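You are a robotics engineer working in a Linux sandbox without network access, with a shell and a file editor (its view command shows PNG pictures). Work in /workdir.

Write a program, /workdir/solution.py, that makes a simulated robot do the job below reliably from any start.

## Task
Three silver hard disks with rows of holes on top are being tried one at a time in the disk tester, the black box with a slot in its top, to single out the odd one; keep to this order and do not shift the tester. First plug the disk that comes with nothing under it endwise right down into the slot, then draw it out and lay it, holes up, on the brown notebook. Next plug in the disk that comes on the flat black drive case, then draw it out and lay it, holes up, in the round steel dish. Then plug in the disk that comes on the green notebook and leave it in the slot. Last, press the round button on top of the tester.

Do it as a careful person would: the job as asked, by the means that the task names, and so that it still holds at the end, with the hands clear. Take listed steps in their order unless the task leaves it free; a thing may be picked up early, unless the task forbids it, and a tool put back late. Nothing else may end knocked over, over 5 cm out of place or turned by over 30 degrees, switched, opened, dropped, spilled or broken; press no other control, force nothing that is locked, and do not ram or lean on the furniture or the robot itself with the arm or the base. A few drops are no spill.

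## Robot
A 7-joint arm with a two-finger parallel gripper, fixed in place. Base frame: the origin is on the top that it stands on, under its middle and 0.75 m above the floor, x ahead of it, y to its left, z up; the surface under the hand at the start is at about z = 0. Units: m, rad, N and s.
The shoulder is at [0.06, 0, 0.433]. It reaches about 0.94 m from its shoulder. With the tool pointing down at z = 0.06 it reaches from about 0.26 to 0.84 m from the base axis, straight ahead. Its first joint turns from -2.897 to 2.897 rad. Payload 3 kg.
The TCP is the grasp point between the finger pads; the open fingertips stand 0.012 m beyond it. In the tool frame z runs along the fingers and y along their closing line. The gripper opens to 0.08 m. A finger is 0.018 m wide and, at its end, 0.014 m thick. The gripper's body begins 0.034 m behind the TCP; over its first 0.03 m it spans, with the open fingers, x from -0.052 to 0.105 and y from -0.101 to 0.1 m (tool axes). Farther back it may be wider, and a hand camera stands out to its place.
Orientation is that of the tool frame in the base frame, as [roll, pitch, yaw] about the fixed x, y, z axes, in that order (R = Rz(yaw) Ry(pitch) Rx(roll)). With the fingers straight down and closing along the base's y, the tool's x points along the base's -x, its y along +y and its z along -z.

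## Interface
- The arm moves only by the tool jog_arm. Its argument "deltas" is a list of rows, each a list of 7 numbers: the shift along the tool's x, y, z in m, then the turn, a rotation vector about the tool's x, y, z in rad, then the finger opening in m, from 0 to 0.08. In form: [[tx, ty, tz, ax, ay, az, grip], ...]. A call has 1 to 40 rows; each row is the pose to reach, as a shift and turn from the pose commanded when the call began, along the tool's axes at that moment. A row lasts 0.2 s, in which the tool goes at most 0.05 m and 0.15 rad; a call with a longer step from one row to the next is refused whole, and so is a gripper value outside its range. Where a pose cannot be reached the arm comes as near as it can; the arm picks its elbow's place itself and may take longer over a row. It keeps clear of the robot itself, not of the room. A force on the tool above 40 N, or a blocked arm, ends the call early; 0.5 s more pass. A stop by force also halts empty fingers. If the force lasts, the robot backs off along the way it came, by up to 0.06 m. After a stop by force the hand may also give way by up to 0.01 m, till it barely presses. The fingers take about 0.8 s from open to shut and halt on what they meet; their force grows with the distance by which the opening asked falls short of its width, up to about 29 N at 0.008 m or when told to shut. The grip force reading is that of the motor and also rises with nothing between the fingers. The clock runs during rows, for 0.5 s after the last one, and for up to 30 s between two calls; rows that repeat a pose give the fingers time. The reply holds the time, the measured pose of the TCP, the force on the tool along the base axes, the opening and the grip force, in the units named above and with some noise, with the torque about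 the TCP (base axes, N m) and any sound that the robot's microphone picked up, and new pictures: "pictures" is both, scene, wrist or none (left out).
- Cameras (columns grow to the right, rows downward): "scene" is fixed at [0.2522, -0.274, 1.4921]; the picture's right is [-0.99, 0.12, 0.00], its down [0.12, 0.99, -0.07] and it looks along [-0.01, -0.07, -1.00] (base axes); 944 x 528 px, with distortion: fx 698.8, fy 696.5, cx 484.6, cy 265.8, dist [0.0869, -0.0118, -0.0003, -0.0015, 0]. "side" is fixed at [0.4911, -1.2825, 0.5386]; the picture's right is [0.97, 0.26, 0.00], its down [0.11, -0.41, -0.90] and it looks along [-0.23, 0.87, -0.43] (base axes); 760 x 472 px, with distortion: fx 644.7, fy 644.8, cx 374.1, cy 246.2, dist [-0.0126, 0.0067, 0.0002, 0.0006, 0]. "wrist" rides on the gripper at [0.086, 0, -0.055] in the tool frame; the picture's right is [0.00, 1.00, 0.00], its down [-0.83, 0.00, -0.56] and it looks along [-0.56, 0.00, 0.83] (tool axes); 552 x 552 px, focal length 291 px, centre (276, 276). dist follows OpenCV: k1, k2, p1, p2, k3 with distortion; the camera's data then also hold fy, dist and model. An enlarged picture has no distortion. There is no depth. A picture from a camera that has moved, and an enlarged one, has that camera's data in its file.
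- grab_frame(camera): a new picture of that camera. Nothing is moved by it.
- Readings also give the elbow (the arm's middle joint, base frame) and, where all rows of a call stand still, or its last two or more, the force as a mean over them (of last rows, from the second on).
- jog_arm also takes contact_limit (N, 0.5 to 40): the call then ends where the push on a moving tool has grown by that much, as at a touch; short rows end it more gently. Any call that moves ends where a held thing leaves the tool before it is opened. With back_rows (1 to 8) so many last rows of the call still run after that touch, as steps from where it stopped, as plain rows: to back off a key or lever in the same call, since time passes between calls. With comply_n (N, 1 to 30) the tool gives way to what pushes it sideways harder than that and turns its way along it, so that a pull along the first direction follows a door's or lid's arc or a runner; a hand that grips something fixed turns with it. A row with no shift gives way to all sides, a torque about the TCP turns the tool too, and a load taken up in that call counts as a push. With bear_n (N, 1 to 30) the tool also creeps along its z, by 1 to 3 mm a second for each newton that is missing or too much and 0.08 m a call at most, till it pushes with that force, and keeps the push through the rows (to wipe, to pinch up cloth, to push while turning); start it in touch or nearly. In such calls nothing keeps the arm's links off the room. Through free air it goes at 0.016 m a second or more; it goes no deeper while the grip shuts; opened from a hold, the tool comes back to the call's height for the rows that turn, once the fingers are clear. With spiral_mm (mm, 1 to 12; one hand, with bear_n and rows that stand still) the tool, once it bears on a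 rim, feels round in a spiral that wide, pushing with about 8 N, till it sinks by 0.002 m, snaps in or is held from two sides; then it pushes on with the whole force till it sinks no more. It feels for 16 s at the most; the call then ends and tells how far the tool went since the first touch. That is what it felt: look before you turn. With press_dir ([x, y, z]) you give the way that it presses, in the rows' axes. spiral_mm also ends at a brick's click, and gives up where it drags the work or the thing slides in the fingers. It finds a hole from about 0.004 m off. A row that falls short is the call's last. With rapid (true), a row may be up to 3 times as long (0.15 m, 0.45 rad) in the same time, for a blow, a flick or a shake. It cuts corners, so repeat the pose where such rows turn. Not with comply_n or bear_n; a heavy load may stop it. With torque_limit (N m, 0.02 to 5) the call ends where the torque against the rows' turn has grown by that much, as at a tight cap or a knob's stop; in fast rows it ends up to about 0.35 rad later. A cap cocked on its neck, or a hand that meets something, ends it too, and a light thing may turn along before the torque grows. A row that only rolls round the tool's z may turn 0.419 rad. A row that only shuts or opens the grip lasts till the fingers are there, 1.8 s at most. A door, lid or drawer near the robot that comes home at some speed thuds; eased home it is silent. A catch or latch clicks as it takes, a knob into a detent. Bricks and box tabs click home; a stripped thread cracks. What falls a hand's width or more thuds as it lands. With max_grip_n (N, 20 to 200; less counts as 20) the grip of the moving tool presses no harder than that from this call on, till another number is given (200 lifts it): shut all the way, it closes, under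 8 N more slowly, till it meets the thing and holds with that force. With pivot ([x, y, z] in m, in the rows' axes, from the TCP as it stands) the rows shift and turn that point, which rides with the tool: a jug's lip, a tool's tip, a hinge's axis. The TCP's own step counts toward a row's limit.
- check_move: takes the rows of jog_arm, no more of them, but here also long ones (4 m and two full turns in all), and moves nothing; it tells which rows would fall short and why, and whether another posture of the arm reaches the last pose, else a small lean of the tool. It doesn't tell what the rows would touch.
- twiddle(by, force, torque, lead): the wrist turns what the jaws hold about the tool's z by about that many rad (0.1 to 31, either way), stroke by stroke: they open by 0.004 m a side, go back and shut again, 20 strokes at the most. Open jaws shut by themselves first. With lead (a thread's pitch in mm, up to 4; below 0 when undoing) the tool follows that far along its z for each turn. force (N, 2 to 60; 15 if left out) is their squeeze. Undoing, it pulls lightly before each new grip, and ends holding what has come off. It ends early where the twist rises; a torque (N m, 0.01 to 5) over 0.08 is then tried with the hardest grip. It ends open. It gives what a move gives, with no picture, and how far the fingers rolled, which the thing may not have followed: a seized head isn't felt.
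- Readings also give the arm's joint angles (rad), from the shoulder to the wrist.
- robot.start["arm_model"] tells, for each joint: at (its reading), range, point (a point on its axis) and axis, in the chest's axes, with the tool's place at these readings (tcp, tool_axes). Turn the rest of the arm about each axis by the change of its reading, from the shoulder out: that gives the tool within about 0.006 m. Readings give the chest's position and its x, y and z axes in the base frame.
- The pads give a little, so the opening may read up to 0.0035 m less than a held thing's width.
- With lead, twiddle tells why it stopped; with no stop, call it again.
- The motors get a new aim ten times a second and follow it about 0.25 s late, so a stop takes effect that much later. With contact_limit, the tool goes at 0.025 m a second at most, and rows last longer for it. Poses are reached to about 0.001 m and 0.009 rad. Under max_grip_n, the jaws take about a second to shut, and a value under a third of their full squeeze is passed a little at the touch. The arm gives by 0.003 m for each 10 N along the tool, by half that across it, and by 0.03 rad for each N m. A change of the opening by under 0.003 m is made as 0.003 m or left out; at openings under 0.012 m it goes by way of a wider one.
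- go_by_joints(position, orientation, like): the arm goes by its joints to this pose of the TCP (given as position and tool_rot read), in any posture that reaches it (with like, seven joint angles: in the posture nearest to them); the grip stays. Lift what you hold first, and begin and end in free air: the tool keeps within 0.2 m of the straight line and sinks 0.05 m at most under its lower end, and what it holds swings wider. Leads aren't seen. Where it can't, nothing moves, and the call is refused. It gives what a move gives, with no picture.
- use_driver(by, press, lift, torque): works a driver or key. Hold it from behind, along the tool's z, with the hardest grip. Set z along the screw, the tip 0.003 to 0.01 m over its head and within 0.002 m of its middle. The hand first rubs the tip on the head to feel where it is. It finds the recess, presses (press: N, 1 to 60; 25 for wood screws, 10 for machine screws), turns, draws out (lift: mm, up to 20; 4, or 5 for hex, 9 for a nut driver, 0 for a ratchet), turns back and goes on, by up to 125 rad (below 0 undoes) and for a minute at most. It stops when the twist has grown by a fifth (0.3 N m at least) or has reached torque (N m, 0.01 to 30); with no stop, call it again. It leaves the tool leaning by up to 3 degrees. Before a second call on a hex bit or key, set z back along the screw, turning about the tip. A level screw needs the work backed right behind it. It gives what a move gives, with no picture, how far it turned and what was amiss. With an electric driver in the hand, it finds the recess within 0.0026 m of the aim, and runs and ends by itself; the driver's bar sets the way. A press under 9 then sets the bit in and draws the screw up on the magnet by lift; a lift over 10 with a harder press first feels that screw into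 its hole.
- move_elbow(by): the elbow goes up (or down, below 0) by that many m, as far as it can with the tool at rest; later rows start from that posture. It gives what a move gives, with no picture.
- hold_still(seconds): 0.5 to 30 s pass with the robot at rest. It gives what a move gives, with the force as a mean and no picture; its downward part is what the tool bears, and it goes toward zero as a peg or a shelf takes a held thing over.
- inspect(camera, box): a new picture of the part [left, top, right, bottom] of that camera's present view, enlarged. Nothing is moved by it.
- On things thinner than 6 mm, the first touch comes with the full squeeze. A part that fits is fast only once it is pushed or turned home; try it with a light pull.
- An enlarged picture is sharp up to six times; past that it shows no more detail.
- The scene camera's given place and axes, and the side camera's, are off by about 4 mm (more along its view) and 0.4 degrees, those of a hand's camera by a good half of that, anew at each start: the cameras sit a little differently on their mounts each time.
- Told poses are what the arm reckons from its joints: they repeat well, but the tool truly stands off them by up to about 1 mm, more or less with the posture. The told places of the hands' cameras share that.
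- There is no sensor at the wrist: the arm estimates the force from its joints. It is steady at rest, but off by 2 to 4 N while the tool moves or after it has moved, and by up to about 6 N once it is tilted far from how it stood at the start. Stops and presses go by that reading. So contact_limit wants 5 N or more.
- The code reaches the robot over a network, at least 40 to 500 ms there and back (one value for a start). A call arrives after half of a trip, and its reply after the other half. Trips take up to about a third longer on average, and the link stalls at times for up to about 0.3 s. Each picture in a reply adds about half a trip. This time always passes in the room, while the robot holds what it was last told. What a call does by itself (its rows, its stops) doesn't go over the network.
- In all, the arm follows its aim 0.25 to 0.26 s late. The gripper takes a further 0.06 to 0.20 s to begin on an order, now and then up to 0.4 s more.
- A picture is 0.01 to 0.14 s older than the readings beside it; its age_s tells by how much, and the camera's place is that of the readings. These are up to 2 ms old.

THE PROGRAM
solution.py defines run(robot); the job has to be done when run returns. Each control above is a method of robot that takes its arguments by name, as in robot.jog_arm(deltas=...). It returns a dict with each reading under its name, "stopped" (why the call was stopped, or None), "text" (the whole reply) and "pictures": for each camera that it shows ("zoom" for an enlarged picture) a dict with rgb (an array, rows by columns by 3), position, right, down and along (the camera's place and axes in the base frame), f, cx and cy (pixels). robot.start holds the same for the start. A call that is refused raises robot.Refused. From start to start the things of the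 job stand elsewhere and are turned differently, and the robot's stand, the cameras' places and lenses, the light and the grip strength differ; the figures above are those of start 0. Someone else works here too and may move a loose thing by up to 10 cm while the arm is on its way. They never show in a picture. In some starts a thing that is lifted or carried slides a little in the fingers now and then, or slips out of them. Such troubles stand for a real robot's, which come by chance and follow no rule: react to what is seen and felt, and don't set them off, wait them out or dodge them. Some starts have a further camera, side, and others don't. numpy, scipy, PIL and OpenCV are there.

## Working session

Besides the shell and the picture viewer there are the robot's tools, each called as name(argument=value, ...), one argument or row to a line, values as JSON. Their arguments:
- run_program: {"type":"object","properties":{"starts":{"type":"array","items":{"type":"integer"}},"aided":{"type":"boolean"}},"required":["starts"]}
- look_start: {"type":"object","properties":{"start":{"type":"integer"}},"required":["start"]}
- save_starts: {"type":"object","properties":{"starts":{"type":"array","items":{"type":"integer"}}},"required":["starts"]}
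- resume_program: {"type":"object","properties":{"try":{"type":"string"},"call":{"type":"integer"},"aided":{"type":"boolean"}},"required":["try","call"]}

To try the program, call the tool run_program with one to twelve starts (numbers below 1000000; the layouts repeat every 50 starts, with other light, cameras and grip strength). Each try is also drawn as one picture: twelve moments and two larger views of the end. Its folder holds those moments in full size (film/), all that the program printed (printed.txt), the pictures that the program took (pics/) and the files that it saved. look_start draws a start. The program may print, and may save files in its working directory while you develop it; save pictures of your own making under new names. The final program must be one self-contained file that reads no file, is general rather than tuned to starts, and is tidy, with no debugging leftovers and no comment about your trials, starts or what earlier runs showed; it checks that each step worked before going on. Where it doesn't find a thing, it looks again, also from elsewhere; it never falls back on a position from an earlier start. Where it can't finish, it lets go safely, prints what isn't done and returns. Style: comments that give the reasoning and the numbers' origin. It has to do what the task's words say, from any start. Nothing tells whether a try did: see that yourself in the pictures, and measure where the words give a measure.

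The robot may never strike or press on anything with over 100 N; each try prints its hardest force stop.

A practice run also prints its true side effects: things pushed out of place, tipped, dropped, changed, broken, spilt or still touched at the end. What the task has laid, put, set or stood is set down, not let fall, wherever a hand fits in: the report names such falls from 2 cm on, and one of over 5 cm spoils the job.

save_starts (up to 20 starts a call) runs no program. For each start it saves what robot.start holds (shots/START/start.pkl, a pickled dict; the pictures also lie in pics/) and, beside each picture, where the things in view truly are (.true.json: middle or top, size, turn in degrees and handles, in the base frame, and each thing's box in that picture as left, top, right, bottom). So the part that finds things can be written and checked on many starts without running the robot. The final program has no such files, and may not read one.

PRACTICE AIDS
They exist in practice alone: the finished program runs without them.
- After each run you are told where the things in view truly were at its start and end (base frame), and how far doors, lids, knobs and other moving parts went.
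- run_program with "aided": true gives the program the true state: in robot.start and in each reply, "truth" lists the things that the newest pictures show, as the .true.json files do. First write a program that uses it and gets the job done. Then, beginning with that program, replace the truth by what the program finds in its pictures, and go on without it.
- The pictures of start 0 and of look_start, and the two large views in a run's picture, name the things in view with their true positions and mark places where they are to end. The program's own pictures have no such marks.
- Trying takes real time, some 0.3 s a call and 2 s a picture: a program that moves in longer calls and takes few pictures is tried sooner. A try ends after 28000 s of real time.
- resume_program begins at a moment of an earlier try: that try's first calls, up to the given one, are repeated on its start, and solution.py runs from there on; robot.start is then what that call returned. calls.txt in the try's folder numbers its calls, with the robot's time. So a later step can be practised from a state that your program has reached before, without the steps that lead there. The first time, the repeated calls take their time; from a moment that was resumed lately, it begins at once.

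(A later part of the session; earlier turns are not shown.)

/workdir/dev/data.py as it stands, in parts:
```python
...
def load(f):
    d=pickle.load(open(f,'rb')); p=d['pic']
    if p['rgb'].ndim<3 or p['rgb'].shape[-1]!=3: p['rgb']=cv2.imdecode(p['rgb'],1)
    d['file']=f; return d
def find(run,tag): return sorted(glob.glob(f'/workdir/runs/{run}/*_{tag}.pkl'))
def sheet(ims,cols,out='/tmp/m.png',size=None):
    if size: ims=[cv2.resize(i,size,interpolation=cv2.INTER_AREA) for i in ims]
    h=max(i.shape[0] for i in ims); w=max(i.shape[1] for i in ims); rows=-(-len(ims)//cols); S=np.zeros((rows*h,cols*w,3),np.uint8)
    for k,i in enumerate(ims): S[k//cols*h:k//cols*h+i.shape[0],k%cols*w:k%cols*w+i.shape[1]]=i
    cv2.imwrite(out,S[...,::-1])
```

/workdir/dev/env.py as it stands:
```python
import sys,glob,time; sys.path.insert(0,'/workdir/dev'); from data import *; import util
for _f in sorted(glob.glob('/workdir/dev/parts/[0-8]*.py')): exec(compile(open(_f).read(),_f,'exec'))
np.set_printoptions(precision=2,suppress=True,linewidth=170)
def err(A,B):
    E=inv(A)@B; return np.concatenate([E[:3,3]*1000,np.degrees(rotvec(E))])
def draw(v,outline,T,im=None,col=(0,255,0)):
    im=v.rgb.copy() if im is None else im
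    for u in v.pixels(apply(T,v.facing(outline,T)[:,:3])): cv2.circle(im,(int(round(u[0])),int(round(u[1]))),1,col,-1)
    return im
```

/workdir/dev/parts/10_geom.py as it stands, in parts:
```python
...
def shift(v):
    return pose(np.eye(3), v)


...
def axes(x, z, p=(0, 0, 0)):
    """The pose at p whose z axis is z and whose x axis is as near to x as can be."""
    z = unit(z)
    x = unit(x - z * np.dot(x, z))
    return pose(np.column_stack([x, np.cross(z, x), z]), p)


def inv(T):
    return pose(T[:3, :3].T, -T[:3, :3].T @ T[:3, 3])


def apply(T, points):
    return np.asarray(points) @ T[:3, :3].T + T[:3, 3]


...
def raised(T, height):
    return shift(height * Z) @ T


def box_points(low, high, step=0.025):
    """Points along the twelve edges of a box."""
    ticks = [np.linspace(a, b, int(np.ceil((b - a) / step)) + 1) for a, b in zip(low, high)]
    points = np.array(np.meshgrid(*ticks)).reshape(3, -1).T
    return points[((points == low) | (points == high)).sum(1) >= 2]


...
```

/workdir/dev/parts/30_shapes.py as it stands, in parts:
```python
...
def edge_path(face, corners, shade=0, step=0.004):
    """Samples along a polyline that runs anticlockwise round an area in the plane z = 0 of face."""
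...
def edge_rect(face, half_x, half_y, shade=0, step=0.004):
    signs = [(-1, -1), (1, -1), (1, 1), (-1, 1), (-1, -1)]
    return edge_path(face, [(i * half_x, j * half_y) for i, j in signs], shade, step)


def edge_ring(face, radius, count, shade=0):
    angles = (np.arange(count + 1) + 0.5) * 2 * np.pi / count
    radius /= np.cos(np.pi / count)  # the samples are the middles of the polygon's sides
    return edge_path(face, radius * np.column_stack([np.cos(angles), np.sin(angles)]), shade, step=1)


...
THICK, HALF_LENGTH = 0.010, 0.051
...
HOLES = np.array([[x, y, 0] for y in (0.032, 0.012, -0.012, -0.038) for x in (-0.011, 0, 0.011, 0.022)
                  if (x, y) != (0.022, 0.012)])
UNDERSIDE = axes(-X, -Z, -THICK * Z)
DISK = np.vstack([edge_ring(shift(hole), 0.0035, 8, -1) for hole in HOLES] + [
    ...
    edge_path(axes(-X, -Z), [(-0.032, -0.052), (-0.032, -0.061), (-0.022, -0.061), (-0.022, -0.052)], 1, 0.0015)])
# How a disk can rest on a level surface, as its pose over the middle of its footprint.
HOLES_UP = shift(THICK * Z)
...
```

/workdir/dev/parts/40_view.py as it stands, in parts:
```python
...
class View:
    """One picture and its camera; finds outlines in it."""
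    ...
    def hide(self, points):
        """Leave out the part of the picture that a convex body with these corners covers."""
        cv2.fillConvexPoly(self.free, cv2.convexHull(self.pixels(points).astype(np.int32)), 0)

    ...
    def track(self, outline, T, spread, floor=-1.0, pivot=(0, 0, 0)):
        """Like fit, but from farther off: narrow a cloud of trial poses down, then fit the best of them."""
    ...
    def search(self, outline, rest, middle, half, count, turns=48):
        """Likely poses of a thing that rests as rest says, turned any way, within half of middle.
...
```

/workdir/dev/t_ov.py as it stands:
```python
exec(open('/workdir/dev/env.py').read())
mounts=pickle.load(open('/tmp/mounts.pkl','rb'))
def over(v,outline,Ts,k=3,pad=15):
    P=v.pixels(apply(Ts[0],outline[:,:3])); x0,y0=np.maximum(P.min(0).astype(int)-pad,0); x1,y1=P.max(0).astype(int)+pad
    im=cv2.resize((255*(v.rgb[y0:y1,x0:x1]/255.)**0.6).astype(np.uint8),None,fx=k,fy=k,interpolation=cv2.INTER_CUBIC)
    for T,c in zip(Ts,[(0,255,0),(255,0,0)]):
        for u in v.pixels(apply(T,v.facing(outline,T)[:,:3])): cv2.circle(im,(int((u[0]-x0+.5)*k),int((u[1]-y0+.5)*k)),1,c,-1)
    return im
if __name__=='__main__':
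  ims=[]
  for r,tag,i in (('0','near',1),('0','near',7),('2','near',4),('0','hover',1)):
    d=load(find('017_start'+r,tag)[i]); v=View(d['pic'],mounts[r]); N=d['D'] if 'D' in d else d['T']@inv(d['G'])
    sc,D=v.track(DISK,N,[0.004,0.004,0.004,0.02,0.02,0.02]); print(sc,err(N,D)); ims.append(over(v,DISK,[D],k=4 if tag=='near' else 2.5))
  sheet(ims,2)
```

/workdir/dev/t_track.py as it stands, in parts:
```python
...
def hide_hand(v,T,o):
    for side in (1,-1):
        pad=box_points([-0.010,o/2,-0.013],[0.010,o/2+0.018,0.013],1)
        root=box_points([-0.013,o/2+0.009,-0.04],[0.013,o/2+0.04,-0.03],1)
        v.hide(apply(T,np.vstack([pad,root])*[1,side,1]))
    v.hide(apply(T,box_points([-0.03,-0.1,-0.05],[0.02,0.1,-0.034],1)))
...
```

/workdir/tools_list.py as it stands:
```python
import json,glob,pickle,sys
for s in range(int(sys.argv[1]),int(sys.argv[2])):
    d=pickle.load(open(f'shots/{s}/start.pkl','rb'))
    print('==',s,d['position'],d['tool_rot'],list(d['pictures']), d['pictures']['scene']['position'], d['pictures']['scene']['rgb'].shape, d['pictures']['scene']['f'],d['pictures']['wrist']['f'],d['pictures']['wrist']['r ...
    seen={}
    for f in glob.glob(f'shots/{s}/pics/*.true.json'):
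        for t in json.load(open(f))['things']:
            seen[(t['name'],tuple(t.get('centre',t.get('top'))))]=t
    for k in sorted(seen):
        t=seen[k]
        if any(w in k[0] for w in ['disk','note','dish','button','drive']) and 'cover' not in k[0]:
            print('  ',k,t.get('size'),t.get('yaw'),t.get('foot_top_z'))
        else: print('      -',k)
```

View /tmp/m.png

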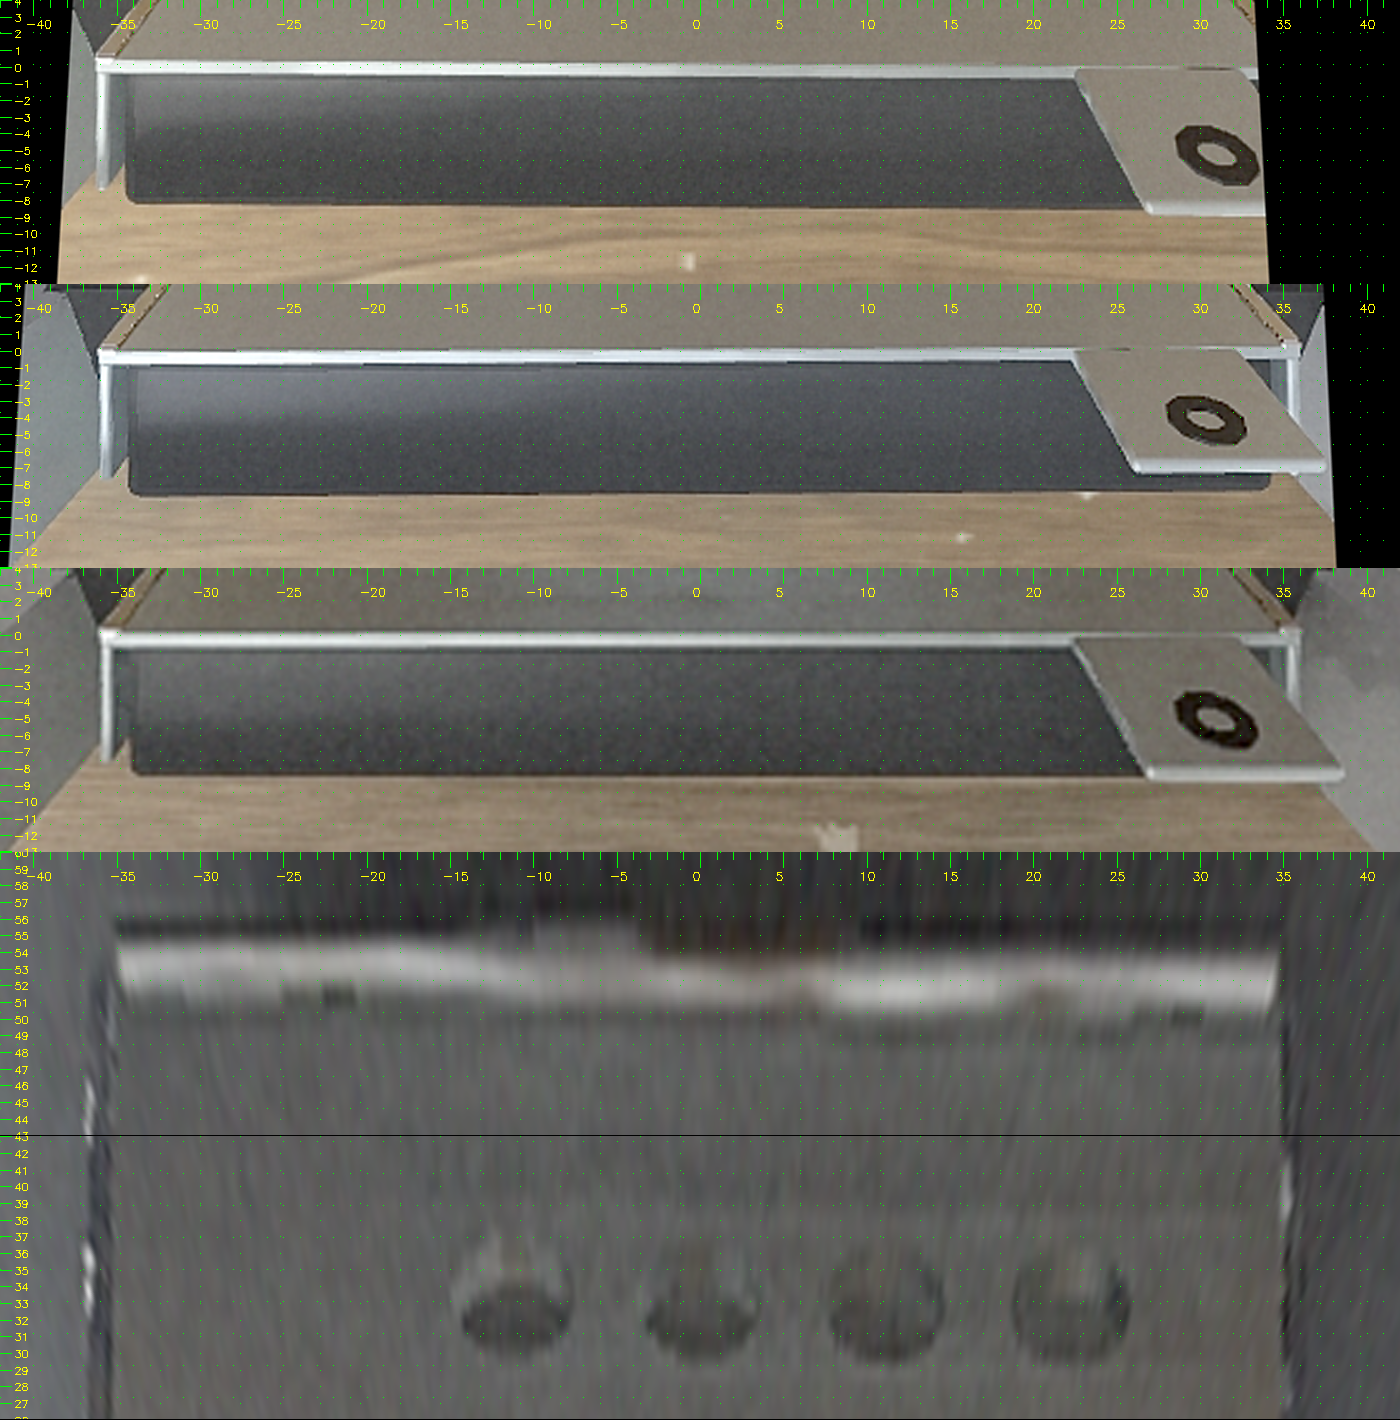

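```bash
cd /workdir; python3 - <<'EOF'
s=open('dev/parts/30_shapes.py').read()
old=s[s.index("UNDERSIDE ="):s.index("# How a disk can rest")]
new='''UNDERSIDE, TAB_END = axes(-X, -Z, [0, 0, -0.0095]), axes(X, -Y, [0, -HALF_LENGTH, 0])
DISK = np.vstack([edge_ring(shift(hole), 0.0035, 8, -1) for hole in HOLES] + [
    edge_rect(np.eye(4), 0.036, HALF_LENGTH),
    edge_path(np.eye(4), [(0.022, -0.052), (0.022, -0.061), (0.032, -0.061), (0.032, -0.052)], 0, 0.003),
    # From the tab's end one sees the bright edge of the bent sheet, and the darker drive 1 mm inside it.
    edge_path(TAB_END, [(0.021, 0), (-0.036, 0), (-0.036, -0.0075)], 1, 0.002),
    edge_path(TAB_END, [(-0.0353, -0.0075), (-0.0353, -0.0007), (0.021, -0.0007)], 1, 0.002),
    edge_path(TAB_END, [(0.0353, -0.001), (0.0353, -0.0075), (0.036, -0.0075), (0.036, 0)], 1, 0.001),
    edge_path(TAB_END @ shift(-0.001 * Z), [(-0.035, -0.0095), (0.025, -0.0095)]),
    edge_rect(UNDERSIDE, 0.0355, HALF_LENGTH - 0.0005),
    edge_rect(UNDERSIDE, 0.0283, 0.0405, 1, 0.003),  # the white label
    edge_path(axes(-X, -Z), [(-0.032, -0.052), (-0.032, -0.061), (-0.022, -0.061), (-0.022, -0.052)], 1, 0.0015)])
'''
open('dev/parts/30_shapes.py','w').write(s.replace(old,new))
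EOF
time python3 dev/t_track.py 0 1 2 5 | grep -v '^held \|prelay'
```

```text
017_start0 mount [-2.64 -1.93  2.52] [1.09 0.9  0.53] 8
near      | 0.98 2.1  0.2 | 0.74 0.6 -0.1 | 0.97 1.3  0.5 | 0.98 2.2  0.2 | 0.72 0.7  0.5 | 0.96 0.8  0.6 | 0.97 2.5  0.3 | 0.74 1.4 -0.2
pregrip   | 0.62 1.9 -0.4 | 0.97 1.2  0.4 | 0.61 0.7  0.7 | 0.97 0.6  0.0 | 0.62 2.2 -0.8
left      | 0.95 0.9  0.2 | 0.61 1.2  0.5 | 0.96 1.3  0.3 | 0.60 0.8  0.6 | 0.95 1.8  0.3
free      | 0.93 2.6 -0.1 | 0.90 3.4  0.5 | 0.92 3.1  0.0
prestand  | 0.94 0.8  0.1 | 0.86 1.1  0.2 | 0.96 1.8  0.1 | 0.83 1.4  0.4 | 0.96 1.8  0.1
down      | 0.94 1.9 -0.0 | 0.81 1.3  0.5 | 0.92 1.3  0.2 | 0.83 1.0  0.2 | 0.94 2.1  0.1
held2     | 0.86 0.9  0.1 | 0.95 1.1  0.1 | 0.85 1.8 -0.0 | 0.96 1.6 -0.1 | 0.84 1.4 -0.2
held2z    | 0.86 2.2 -0.0 | 0.97 1.1  0.1 | 0.84 2.8 -0.3 | 0.97 1.3  0.0 | 0.85 1.3 -0.1
hover     | 0.92 2.2  0.0 | 0.91 3.1 -0.0 | 0.92 3.1 -0.5
hoverz    | 0.88 2.8  0.0 | 0.88 4.1 -0.1 | 0.89 3.9 -0.6
plugged   | 0.92 2.4  0.3 | 0.94 2.3 -0.1 | 0.94 3.0 -0.0
out       | 0.94 2.9  0.1 | 0.93 2.4  0.0
017_start1 mount [ 1.12 -0.13  1.63] [0.47 0.43 0.52] 7
near      | 0.95 1.1  0.2 | 0.65 1.0 -0.5 | 0.94 0.7 -0.2 | 0.95 0.7  0.1 | 0.70 1.0 -0.3 | 0.23 173.3 89.2 | 0.95 0.3  0.3 | 0.72 1.2 -0.6
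pregrip   | 0.57 1.4 -0.5 | 0.93 1.3 -0.2 | 0.55 1.6 -0.8 | 0.23 186.2 90.8 | 0.57 2.6 -0.9
left      | 0.93 1.1 -0.1 | 0.54 1.5 -0.7 | 0.94 1.2  0.0 | 0.10 173.2 89.0 | 0.93 1.4  0.0
free      | 0.88 1.6 -0.3 | 0.40 171.5 91.2 | 0.46 183.0 87.3
prestand  | 0.92 1.3 -0.1 | 0.88 1.7 -0.5 | 0.95 1.2 -0.4 | 0.14 202.0 95.3 | 0.95 1.8 -0.4
down      | 0.94 1.0 -0.8 | 0.82 1.0 -0.5 | 0.94 0.5 -1.0 | 0.14 179.6 68.4 | 0.91 1.1 -0.8
held2     | 0.83 2.3 -0.4 | 0.95 1.2 -0.4 | 0.78 1.0 -0.8 | 0.32 208.2 87.8 | 0.34 60.0  1.3
held2z    | 0.86 2.8 -0.3 | 0.96 1.1 -0.0 | 0.80 1.8 -0.4 | 0.28 209.0 91.3 | 0.32 66.2 16.3
hover     | 0.89 0.9 -0.1 | 0.90 1.2 -0.5 | 0.20 214.4 99.5
hoverz    | 0.87 2.0 -0.2 | 0.87 1.7 -0.5 | 0.23 214.8 99.7
plugged   | 0.93 1.3 -0.5 | 0.91 1.1 -0.7 | 0.27 169.9 87.8
out       | 0.92 0.8 -0.5 | 0.31 263.7 106.7
017_start2 mount [-1.25 -0.01 -4.71] [0.83 0.35 0.42] 8
near      | 0.99 1.1  0.2 | 0.70 2.3  0.1 | 0.96 0.9  0.2 | 0.98 1.1  0.3 | 0.74 1.0  0.7 | 0.97 1.0  0.9 | 0.97 1.0  0.3 | 0.76 0.6 -0.2
pregrip   | 0.62 2.2  0.1 | 0.94 1.3  0.4 | 0.63 0.8  0.9 | 0.98 0.8  0.1 | 0.51 2.1 -0.6
left      | 0.94 0.7  0.0 | 0.63 2.1 -0.2 | 0.97 0.5  0.3 | 0.57 3.0 -0.5 | 0.94 0.8  0.5
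free      | 0.94 0.6 -0.0 | 0.94 0.6 -0.0 | 0.94 0.9  0.0
prestand  | 0.94 0.6  0.3 | 0.91 1.5 -0.5 | 0.95 0.8 -0.0 | 0.85 1.6  0.1 | 0.95 0.8 -0.2
down      | 0.93 0.2  0.2 | 0.87 1.1  0.2 | 0.95 0.9  0.1 | 0.83 2.3  0.0 | 0.93 0.7 -0.1
held2     | 0.83 2.2  0.1 | 0.97 0.6  0.2 | 0.84 1.2  0.4 | 0.95 0.8  0.0 | 0.81 1.2  0.3
held2z    | 0.86 2.3  0.1 | 0.97 0.4  0.2 | 0.87 3.1  0.1 | 0.96 0.7  0.2 | 0.88 1.0  0.4
hover     | 0.93 0.9 -0.1 | 0.94 0.6  0.3 | 0.94 0.7  0.1
hoverz    | 0.88 2.2 -0.1 | 0.89 1.2  0.3 | 0.90 1.8  0.1
plugged   | 0.92 0.6  0.3 | 0.95 0.6  0.0 | 0.93 0.5  0.2
out       | 0.93 1.0  0.5 | 0.94 0.6  0.3
017_start5 mount [-0.44 -0.69 -2.88] [0.59 0.87 0.59] 8
near      | 0.97 0.7  0.2 | 0.69 1.6 -0.5 | 0.95 1.6 -0.1 | 0.97 1.0  0.2 | 0.70 1.1  0.1 | 0.95 1.2  0.5 | 0.97 1.0  0.2 | 0.69 1.3 -0.9
pregrip   | 0.56 1.1 -0.2 | 0.97 2.0  0.0 | 0.58 1.8 -1.0 | 0.96 1.8 -0.0 | 0.56 3.2 -1.4
left      | 0.94 1.5 -0.4 | 0.56 1.6 -0.5 | 0.95 1.5 -0.4 | 0.56 1.6 -0.5 | 0.94 1.6 -0.2
free      | 0.91 2.0 -0.1 | 0.91 1.6 -0.1 | 0.90 1.7 -0.1
prestand  | 0.90 0.6 -0.9 | 0.89 1.4 -0.6 | 0.94 1.4 -0.4 | 0.82 1.3 -0.7 | 0.95 1.1 -0.8
down      | 0.94 0.9 -1.0 | 0.85 2.2 -0.3 | 0.95 1.2 -0.6 | 0.81 1.2 -0.4 | 0.93 0.6 -0.3
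held2     | 0.82 1.4 -0.5 | 0.96 1.4 -0.3 | 0.84 1.2 -0.5 | 0.96 0.9 -0.7 | 0.79 1.2 -0.6
held2z    | 0.85 2.0 -0.5 | 0.97 1.4 -0.0 | 0.86 2.8 -0.8 | 0.97 0.9 -0.5 | 0.88 1.1 -0.4
hover     | 0.91 2.0 -0.7 | 0.91 2.9 -0.7 | 0.91 2.2 -0.3
hoverz    | 0.87 2.5 -0.5 | 0.88 3.2 -0.5 | 0.88 1.6 -0.3
plugged   | 0.93 1.8 -0.0 | 0.91 1.2 -0.1 | 0.91 1.9 -0.8
out       | 0.90 1.5 -0.7 | 0.90 1.6 -0.4
real	0m44.709s
user	0m43.275s
sys	0m2.424s
```

```bash
cd /workdir; python3 -c "
exec(open('dev/env.py').read())
np.set_printoptions(precision=4)
for t in ('hover','hoverz'):
    d=load(find('017_start0',t)[0]); print({k:(v if k!='rgb' else v.shape) for k,v in d['pic'].items()})
"; grep -E "^(stand|lay|in|push|ease|press) " runs/017_start0/printed.txt runs/017_start2/printed.txt | cut -c6-110; grep -h ">>" runs/017_start0/printed.txt | cut -c1-250 | head -5; grep -n "class Robot" -A45 /workdir/tools_list.py | head -5; cat runs/017_start0/calls.txt | head -12 | cut -c1-160
```

```text
{'position': array([ 0.5565, -0.4   ,  0.2335]), 'right': array([-0.0035, -1.    , -0.0043]), 'down': array([-0.9939,  0.0031,  0.1107]), 'along': array([-0.1106,  0.0046, -0.9939]), 'f': 290.7, 'cx': 276.0, 'cy': 276.0, 'age_s': 0.117, 'rgb': (552, 552, 3)}
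{'position': array([ 0.5565, -0.4   ,  0.2334]), 'right': array([-0.0039, -1.    , -0.0045]), 'down': array([-0.9939,  0.0035,  0.1108]), 'along': array([-0.1108,  0.0049, -0.9938]), 'f': 534.8, 'cx': 276.0, 'cy': 139.8, 'age_s': 0.101, 'rgb': (552, 552, 3)}
017_start0/printed.txt:stand p [ 0.0395 -0.3004  0.0782] F [ 2.6 -1.4  5.3] o 0.0714 q [-1.96  0.56 -0.02
017_start0/printed.txt:in p [ 0.5278 -0.401   0.1042] F [ 0.4 -0.4  5.4] o 0.0715 q [-1.84  1.31  0.98  1
017_start0/printed.txt:push p [ 0.5279 -0.4009  0.0997] F [-1.5  2.  21. ] o 0.0715 q [-1.83  1.31  0.97 
017_start0/printed.txt:ease p [ 0.5275 -0.4008  0.0998] F [1.4 0.3 0.6] o 0.0715 q [-1.83  1.31  0.97  1.
017_start0/printed.txt:stand p [ 0.0536 -0.2997  0.0809] F [-0.5  1.3  0.8] o 0.0715 q [-1.47  0.42 -0.06
017_start0/printed.txt:lay p [ 0.1956 -0.204   0.0255] F [1.9 0.7 2.6] o 0.0713 q [-1.06  0.65  0.    2.6
017_start0/printed.txt:stand p [ 0.0385 -0.4502  0.094 ] F [2.5 0.1 5.2] o 0.0714 q [-1.99  0.66  0.11  2
017_start0/printed.txt:in p [ 0.5278 -0.4003  0.1349] F [-0.3 -0.7  2.8] o 0.0715 q [-1.76  1.1   0.89  2
017_start0/printed.txt:push p [ 0.5275 -0.3999  0.1204] F [-0.2 -1.2  1.4] o 0.0715 q [-1.73  1.11  0.85 
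017_start0/printed.txt:ease p [ 0.5277 -0.3997  0.1286] F [ 1.1 -1.5  1.4] o 0.0715 q [-1.74  1.1   0.87 
017_start0/printed.txt:stand p [ 0.0529 -0.4507  0.0942] F [0.2 0.4 1.3] o 0.0716 q [-1.4   0.53 -0.11  2
017_start0/printed.txt:lay p [ 0.5483 -0.617   0.0368] F [0.2 0.5 4.5] o 0.0714 q [-1.35  1.43  0.52  1.2
017_start0/printed.txt:stand p [ 0.0394 -0.6206  0.0839] F [ 2.5 -2.   5.8] o 0.0714 q [-1.84  0.98  0.03
017_start0/printed.txt:in p [ 0.5281 -0.4009  0.1045] F [-0.6  1.7  4.1] o 0.0715 q [-1.75  1.19  0.87  1
017_start0/printed.txt:push p [ 0.5283 -0.401   0.1002] F [ 0.3  1.2 20.9] o 0.0715 q [-1.74  1.2   0.86 
017_start0/printed.txt:ease p [ 0.5279 -0.401   0.1003] F [ 0.8  0.  -0.7] o 0.0715 q [-1.74  1.19  0.86 
017_start0/printed.txt:press p [ 0.4985 -0.4352  0.069 ] F [-5.5  5.9 22.3] o 0.0 q [-1.83  1.33  0.83  1
017_start2/printed.txt:stand p [ 0.2746 -0.2198  0.0781] F [ 0.3 -3.5  2.8] o 0.0714 q [-1.18  0.56  0.04
017_start2/printed.txt:in p [0.6922 0.0543 0.1047] F [-1.7 -2.3  3.1] o 0.0714 q [-0.84  1.12  0.78  1.92
017_start2/printed.txt:push p [0.6931 0.0543 0.1003] F [-4.  -2.8 26.2] o 0.0714 q [-0.83  1.13  0.76  1.
017_start2/printed.txt:ease p [0.6925 0.0541 0.1004] F [ 0.1 -2.3  6.4] o 0.0714 q [-0.83  1.12  0.76  1.
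017_start2/printed.txt:stand p [ 0.2805 -0.2127  0.0787] F [-1.4 -0.9  2.3] o 0.0714 q [-2.12  0.92  0.63
017_start2/printed.txt:lay p [ 0.3937 -0.0834  0.0234] F [-1.6  0.4  0.2] o 0.0714 q [-0.34  0.72  0.01  
017_start2/printed.txt:stand p [ 0.3821 -0.3262  0.0928] F [-1.8 -1.8  2.5] o 0.0714 q [-1.15  0.67  0.1 
017_start2/printed.txt:in p [0.6919 0.055  0.1043] F [-0.1 -2.7  2. ] o 0.0714 q [-0.81  1.09  0.75  1.92
017_start2/printed.txt:push p [0.6931 0.0545 0.1   ] F [-3.   0.  23.2] o 0.0714 q [-0.8   1.11  0.74  1.
017_start2/printed.txt:ease p [0.6927 0.0544 0.1   ] F [ 1.1 -0.1  4.3] o 0.0714 q [-0.8   1.1   0.74  1.
017_start2/printed.txt:stand p [ 0.3914 -0.3155  0.0939] F [0.2 0.8 0. ] o 0.0714 q [-0.63  0.54 -0.06  2
017_start2/printed.txt:lay p [ 0.7468 -0.1359  0.0373] F [-0.8 -0.2  0.8] o 0.0714 q [-0.24  1.06  0.02  
017_start2/printed.txt:stand p [ 0.5022 -0.4463  0.084 ] F [-3.3 -1.7  0.7] o 0.0714 q [-1.01  0.98  0.02
017_start2/printed.txt:in p [0.6929 0.054  0.1044] F [-1.7 -0.5  2. ] o 0.0714 q [-0.8   1.09  0.74  1.92
017_start2/printed.txt:push p [0.6937 0.0548 0.0996] F [-5.7  0.9 24.5] o 0.0714 q [-0.8   1.1   0.73  1.
017_start2/printed.txt:ease p [0.6931 0.0546 0.0996] F [ 0.  -0.5  5.3] o 0.0714 q [-0.79  1.1   0.73  1.
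017_start2/printed.txt:press p [0.6957 0.0101 0.0701] F [-5.2 -1.1 14.2] o 0.0 q [-0.93  1.27  0.76  1.86
   >> 27.1 stopped in row 5: the force on the tool changed by as much as was asked; the commanded pose now lies on the row's line, as far along as the tool got 
   >> 64.1 stopped in row 13: the force on the tool changed by as much as was asked; the commanded pose now lies on the row's line, as far along as the tool got 
   >> 95.9 stopped in row 5: the force on the tool changed by as much as was asked; the commanded pose now lies on the row's line, as far along as the tool got 
   >> 131.2 stopped in row 9: the force on the tool changed by as much as was asked; the commanded pose now lies on the row's line, as far along as the tool got 
   >> 159.7 stopped in row 6: the force on the tool changed by as much as was asked; the commanded pose now lies on the row's line, as far along as the tool got 
1 1.5 s jog_arm
2 1.7 s grab_frame
3 3.8 s go_by_joints
4 5.7 s go_by_joints
5 5.9 s grab_frame
6 7.4 s jog_arm
7 7.7 s grab_frame
8 9.8 s jog_arm
9 11.6 s jog_arm
10 13.3 s jog_arm
11 13.6 s grab_frame
12 16.1 s go_by_joints
```

```bash
cd /workdir; cat > dev/t_things.py <<'EOF'
exec(open('/workdir/dev/t_track.py').read().split('mounts={}')[0])
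mounts=pickle.load(open('/tmp/mounts.pkl','rb'))
LEV=[0.005,0.005,0.002,0.004,0.004,0.04]
for r in '0125':
    run='017_start'+r
    def get(f):
        d=load(f); v=View(d['pic'],mounts[r]); hide_hand(v,d['T'],d['opening']); D=None
        if d['G'] is not None:
            sc,D=v.track(DISK,d['T']@inv(d['G']),[0.001,0.003,0.003,0.1,0.01,0.01],pivot=d['G'][:3,3]); v.hide(apply(D,box_points(*DISK_BOX,1)))
        return d,v,D
    for fh,fz,ff in zip(find(run,'hover'),find(run,'hoverz'),find(run,'free')):
        line=r
        for f in (fz,fh):
            d,v,D=get(f); sc,T=v.track(TESTER,d['B'],LEV); rel=apply(inv(T)@D,[0,0.051,-0.005])*1000
            line+=f' | {sc:.2f} {err(d["B"],T)[[0,1,2,5]]} bottom {rel}'
        d,v,_=get(ff); sc,D=v.track(DISK,d['D'],[0.004,0.004,0.004,0.02,0.02,0.02],floor=0.056)
        print(line,f'free {sc:.2f}',apply(inv(T)@D,[0,0.051,-0.005])*1000)
    for tag in ('out','end','after'):
      for f in find(run,tag):
        d,v,D=get(f)
        if D is None: v.hide(apply(d['B']@shift([0,0,0.02])@UPRIGHT,box_points([-0.036,-0.061,-0.01],[0.036,0.016,0],1)))
        sc,T=v.track(TESTER,d['B'],LEV); s2=v.track(TESTER,d['B']@shift([0.04,0.03,0]),LEV)[0]; print('  ',tag,f'{sc:.2f} (off {s2:.2f})',err(d['B'],T)[[0,1,2,5]],end='')
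    print()
    for tag in ('prelay2','laid'):
      for f,name,o,turns in zip(find(run,tag),('brown notebook','steel parts dish'),(NOTEBOOK,DISH),(72,1)):
        d,v,D=get(f); t=[t for t in d['truth'] if t['name']==name]
        if not t: continue
        c=np.array(t[0]['centre'])*[1,1,0]
        if D is None:
            sc,D=max((v.fit(DISK,T,[0.005,0.005,0.008,0.1,0.1,0.1]) for T in v.search(DISK,raised(HOLES_UP,0.015),c,0.05,2)),key=lambda x:x[0]); v.hide(apply(D,box_points(*DISK_BOX,1)))
        print('  ',tag,name[:5],[f'{s:.2f} {((T[:3,3]-c)*1000).round(0)}' for s,T in (v.fit(o,T,LEV) for T in v.search(o,np.eye(4),c,0.13,2,turns))])
EOF
python3 dev/t_things.py
```

```text
0 | 0.85 [-1.48 -1.5  -1.02 -0.17] bottom [ -0.33 -20.49  64.5 ] | 0.88 [-1.45 -1.52 -1.32 -0.13] bottom [ -0.   -20.08  65.41] free 0.93 [ 1.35  0.44 20.42]
0 | 0.85 [-1.51 -1.62 -1.19 -0.19] bottom [  0.83 -20.24  63.93] | 0.84 [-1.53 -1.77 -1.77 -0.19] bottom [  0.99 -19.42  65.53] free 0.90 [ 1.81  0.73 24.43]
0 | 0.85 [-1.32 -1.78 -1.19 -0.24] bottom [  0.56 -20.37  63.82] | 0.85 [-1.15 -1.77 -0.97 -0.2 ] bottom [  0.57 -20.04  64.45] free 0.92 [ 1.61  0.52 19.63]
   out 0.79 (off 0.34) [-1.27 -2.15 -0.48 -0.34]   out 0.79 (off 0.32) [-1.19 -1.09 -1.04 -0.34]   end 0.75 (off 0.29) [-1.06 -0.81 -2.29 -0.56]   after 0.84 (off 0.28) [-1.18  0.04 -2.79 -0.28]
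   prelay2 brown ['0.64 [-103.  128.   -2.]', '0.31 [ 36. 112.   0.]']
   prelay2 steel ['0.28 [ 14. -11.  -1.]', '0.24 [  98. -129.   -1.]']
   laid brown ['0.97 [-2.  1.  0.]', '0.37 [-126.  119.    0.]']
   laid steel ['0.82 [-2.  2. -1.]', '0.22 [  97. -132.   -2.]']
1 | 0.89 [ 0.63  0.25 -1.09  0.06] bottom [ -0.16 -20.47  64.43] | 0.88 [ 0.83  0.38 -1.19  0.07] bottom [  0.15 -20.49  65.43] free 0.88 [ 1.89  1.01 20.05]
1 | 0.85 [ 0.72  0.46 -1.01  0.01] bottom [  0.27 -27.14  64.6 ] | 0.84 [ 0.77  0.57 -1.47 -0.37] bottom [  0.72 -26.69  65.48] free 0.40 [ 2.63  2.95 11.19]
1 | 0.90 [ 0.75  0.71 -0.72 -0.07] bottom [ -0.95 -26.86  64.94] | 0.90 [ 0.93  0.9  -0.99  0.02] bottom [ -1.55 -26.45  65.27] free 0.46 [ 8.82  3.12 21.68]
   out 0.78 (off 0.31) [ 0.65  0.83 -1.76 -0.33]   out 0.76 (off 0.31) [ 0.95  0.89 -1.18 -0.09]   end 0.84 (off 0.23) [ 0.88  1.33 -1.72 -0.33]   after 0.84 (off 0.28) [ 0.78  1.95 -2.3  -0.06]
   prelay2 brown ['0.35 [-77.  81.   2.]', '0.51 [-80.  45.  -2.]']
   prelay2 steel ['0.88 [ 0. -0. -0.]', '0.20 [32. -3. -0.]']
   laid brown ['0.94 [ 1. -1.  0.]', '0.40 [-101.   67.   -2.]']
   laid steel ['0.85 [ 1. -1. -1.]', '0.14 [32.  6. -0.]']
2 | 0.85 [-0.63  0.04 -0.49  0.17] bottom [ -1.16 -20.07  63.64] | 0.85 [-0.53 -0.02 -0.68  0.09] bottom [ -0.59 -19.4   64.96] free 0.94 [ 1.52  0.75 20.2 ]
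2 | 0.86 [-0.61  0.22 -0.43  0.13] bottom [ -1.14 -20.18  64.26] | 0.87 [-0.39  0.18 -0.62  0.12] bottom [ -0.8  -19.56  65.53] free 0.94 [ 1.69  0.6  20.35]
2 | 0.86 [-0.42  0.2  -0.39  0.15] bottom [ -1.07 -21.09  63.98] | 0.88 [-0.33  0.49 -0.76  0.01] bottom [ -0.7  -20.82  65.29] free 0.94 [ 1.69  0.15 20.33]
   out 0.77 (off 0.32) [-0.47  0.79 -1.59  0.03]   out 0.78 (off 0.32) [-0.42  0.45 -0.7  -0.23]   end 0.80 (off 0.34) [-0.41  0.64 -2.31 -0.13]   after 0.86 (off 0.32) [-0.64  1.21 -2.05  0.08]
   prelay2 brown ['0.39 [-80.  92.   1.]', '0.45 [-84.  58.  -3.]']
   prelay2 steel ['0.27 [ 37. -18.  -1.]', '0.81 [ 0.  1. -1.]']
   laid brown ['0.98 [0. 0. 0.]', '0.38 [-107.   83.    1.]']
   laid steel ['0.86 [-0.  1. -1.]', '0.25 [ 32. -28.  -1.]']
5 | 0.87 [ 0.81 -1.13 -0.86  0.15] bottom [ -1.14 -19.97  64.28] | 0.87 [ 0.97 -1.23 -0.95  0.18] bottom [ -0.95 -19.45  64.7 ] free 0.91 [ 1.66  1.01 20.81]
5 | 0.85 [ 0.81 -0.68 -0.84  0.  ] bottom [ -0.09 -20.8   64.73] | 0.84 [ 0.8  -0.72 -1.58 -0.16] bottom [  0.11 -20.15  65.49] free 0.91 [ 1.9   1.22 21.02]
5 | 0.84 [ 0.79 -0.61 -0.64  0.07] bottom [ -0.27 -21.55  64.86] | 0.87 [ 1.02 -0.83 -1.23  0.06] bottom [ -0.01 -21.14  66.02] free 0.90 [ 1.98  1.17 20.73]
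   out 0.78 (off 0.29) [ 0.21 -0.49 -1.26  0.08]   out 0.76 (off 0.30) [ 0.66 -0.1  -1.58  0.02]   end 0.78 (off 0.28) [ 0.67  0.12 -2.15 -0.24]   after 0.82 (off 0.28) [ 0.34  0.39 -2.91 -0.04]
   prelay2 brown ['0.35 [-110.   55.    2.]', '0.33 [-84.  27.   1.]']
   prelay2 steel ['0.78 [ 0. -1. -0.]', '0.27 [38. -8. -0.]']
   laid brown ['0.96 [-1. -1.  0.]', '0.57 [-36.   3.  -1.]']
   laid steel ['0.83 [ 0. -2. -1.]', '0.13 [ 122. -126.   -2.]']
```

```bash
cd /workdir; cat > /tmp/t.py <<'EOF'
exec(open('/workdir/dev/t_ov.py').read().split("if __name__")[0])
for r in '0125':
    for tag in ('plugged','free'):
      for f in find('017_start'+r,tag):
        d=load(f); B=load(find('017_start'+r,'hover')[0])['B']
        t=min((t for t in d['truth'] if t['name']=='spare disk'),key=lambda t:np.linalg.norm(t['centre']-B[:3,3])); print(r,tag,apply(inv(B),t['centre'])*1000,t['tilt'],t['size'],'tool',apply(inv(B),d['T'][:3,3])*1000)
ims=[]
for r in '02':
    d=load(find('017_start'+r,'end')[0]); v=View(d['pic'],mounts[r]); sc,T=v.track(TESTER,d['B'],[0.005,0.005,0.002,0.004,0.004,0.04]); ims.append(over(v,TESTER,[T],k=4))
    d=load(find('017_start'+r,'out')[0]); v=View(d['pic'],mounts[r]); sc,T=v.track(TESTER,d['B'],[0.005,0.005,0.002,0.004,0.004,0.04]); ims.append(over(v,TESTER,[T],k=4))
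sheet(ims,2)
EOF
python3 /tmp/t.py | grep free
```

```text
0 free [ 1.  1. 76.] 90 [0.112, 0.072, 0.01] tool [  0.9  -2.2 100.9]
0 free [ 2.  2. 80.] 90 [0.112, 0.072, 0.01] tool [ -0.3  -2.3 128.4]
0 free [ 2.  1. 76.] 90 [0.112, 0.072, 0.01] tool [  0.9  -2.4 100.6]
1 free [ 1.41  1.41 76.  ] 90 [0.112, 0.072, 0.01] tool [ 1.41 -2.12 99.9 ]
1 free [-57.28 154.86   7.  ] 1 [0.112, 0.072, 0.01] tool [ -0.21  -3.32 134.6 ]
1 free [-57.98 155.56   5.  ] 0 [0.112, 0.072, 0.01] tool [-0.07 -2.62 89.9 ]
2 free [ 0.71  0.71 76.  ] 90 [0.112, 0.072, 0.01] tool [  1.63  -2.47 100.3 ]
2 free [ 0.71  0.71 76.  ] 90 [0.112, 0.072, 0.01] tool [  1.7   -2.12 100.  ]
2 free [ 2.12  0.71 76.  ] 90 [0.112, 0.072, 0.01] tool [ 1.77 -1.77 99.6 ]
5 free [ 1.41  1.41 76.  ] 90 [0.112, 0.072, 0.01] tool [  1.63  -2.19 100.2 ]
5 free [ 1.41  1.41 76.  ] 90 [0.112, 0.072, 0.01] tool [ 1.48 -0.92 99.7 ]
5 free [ 1.41  1.41 76.  ] 90 [0.112, 0.072, 0.01] tool [  1.41  -1.41 100.  ]
```

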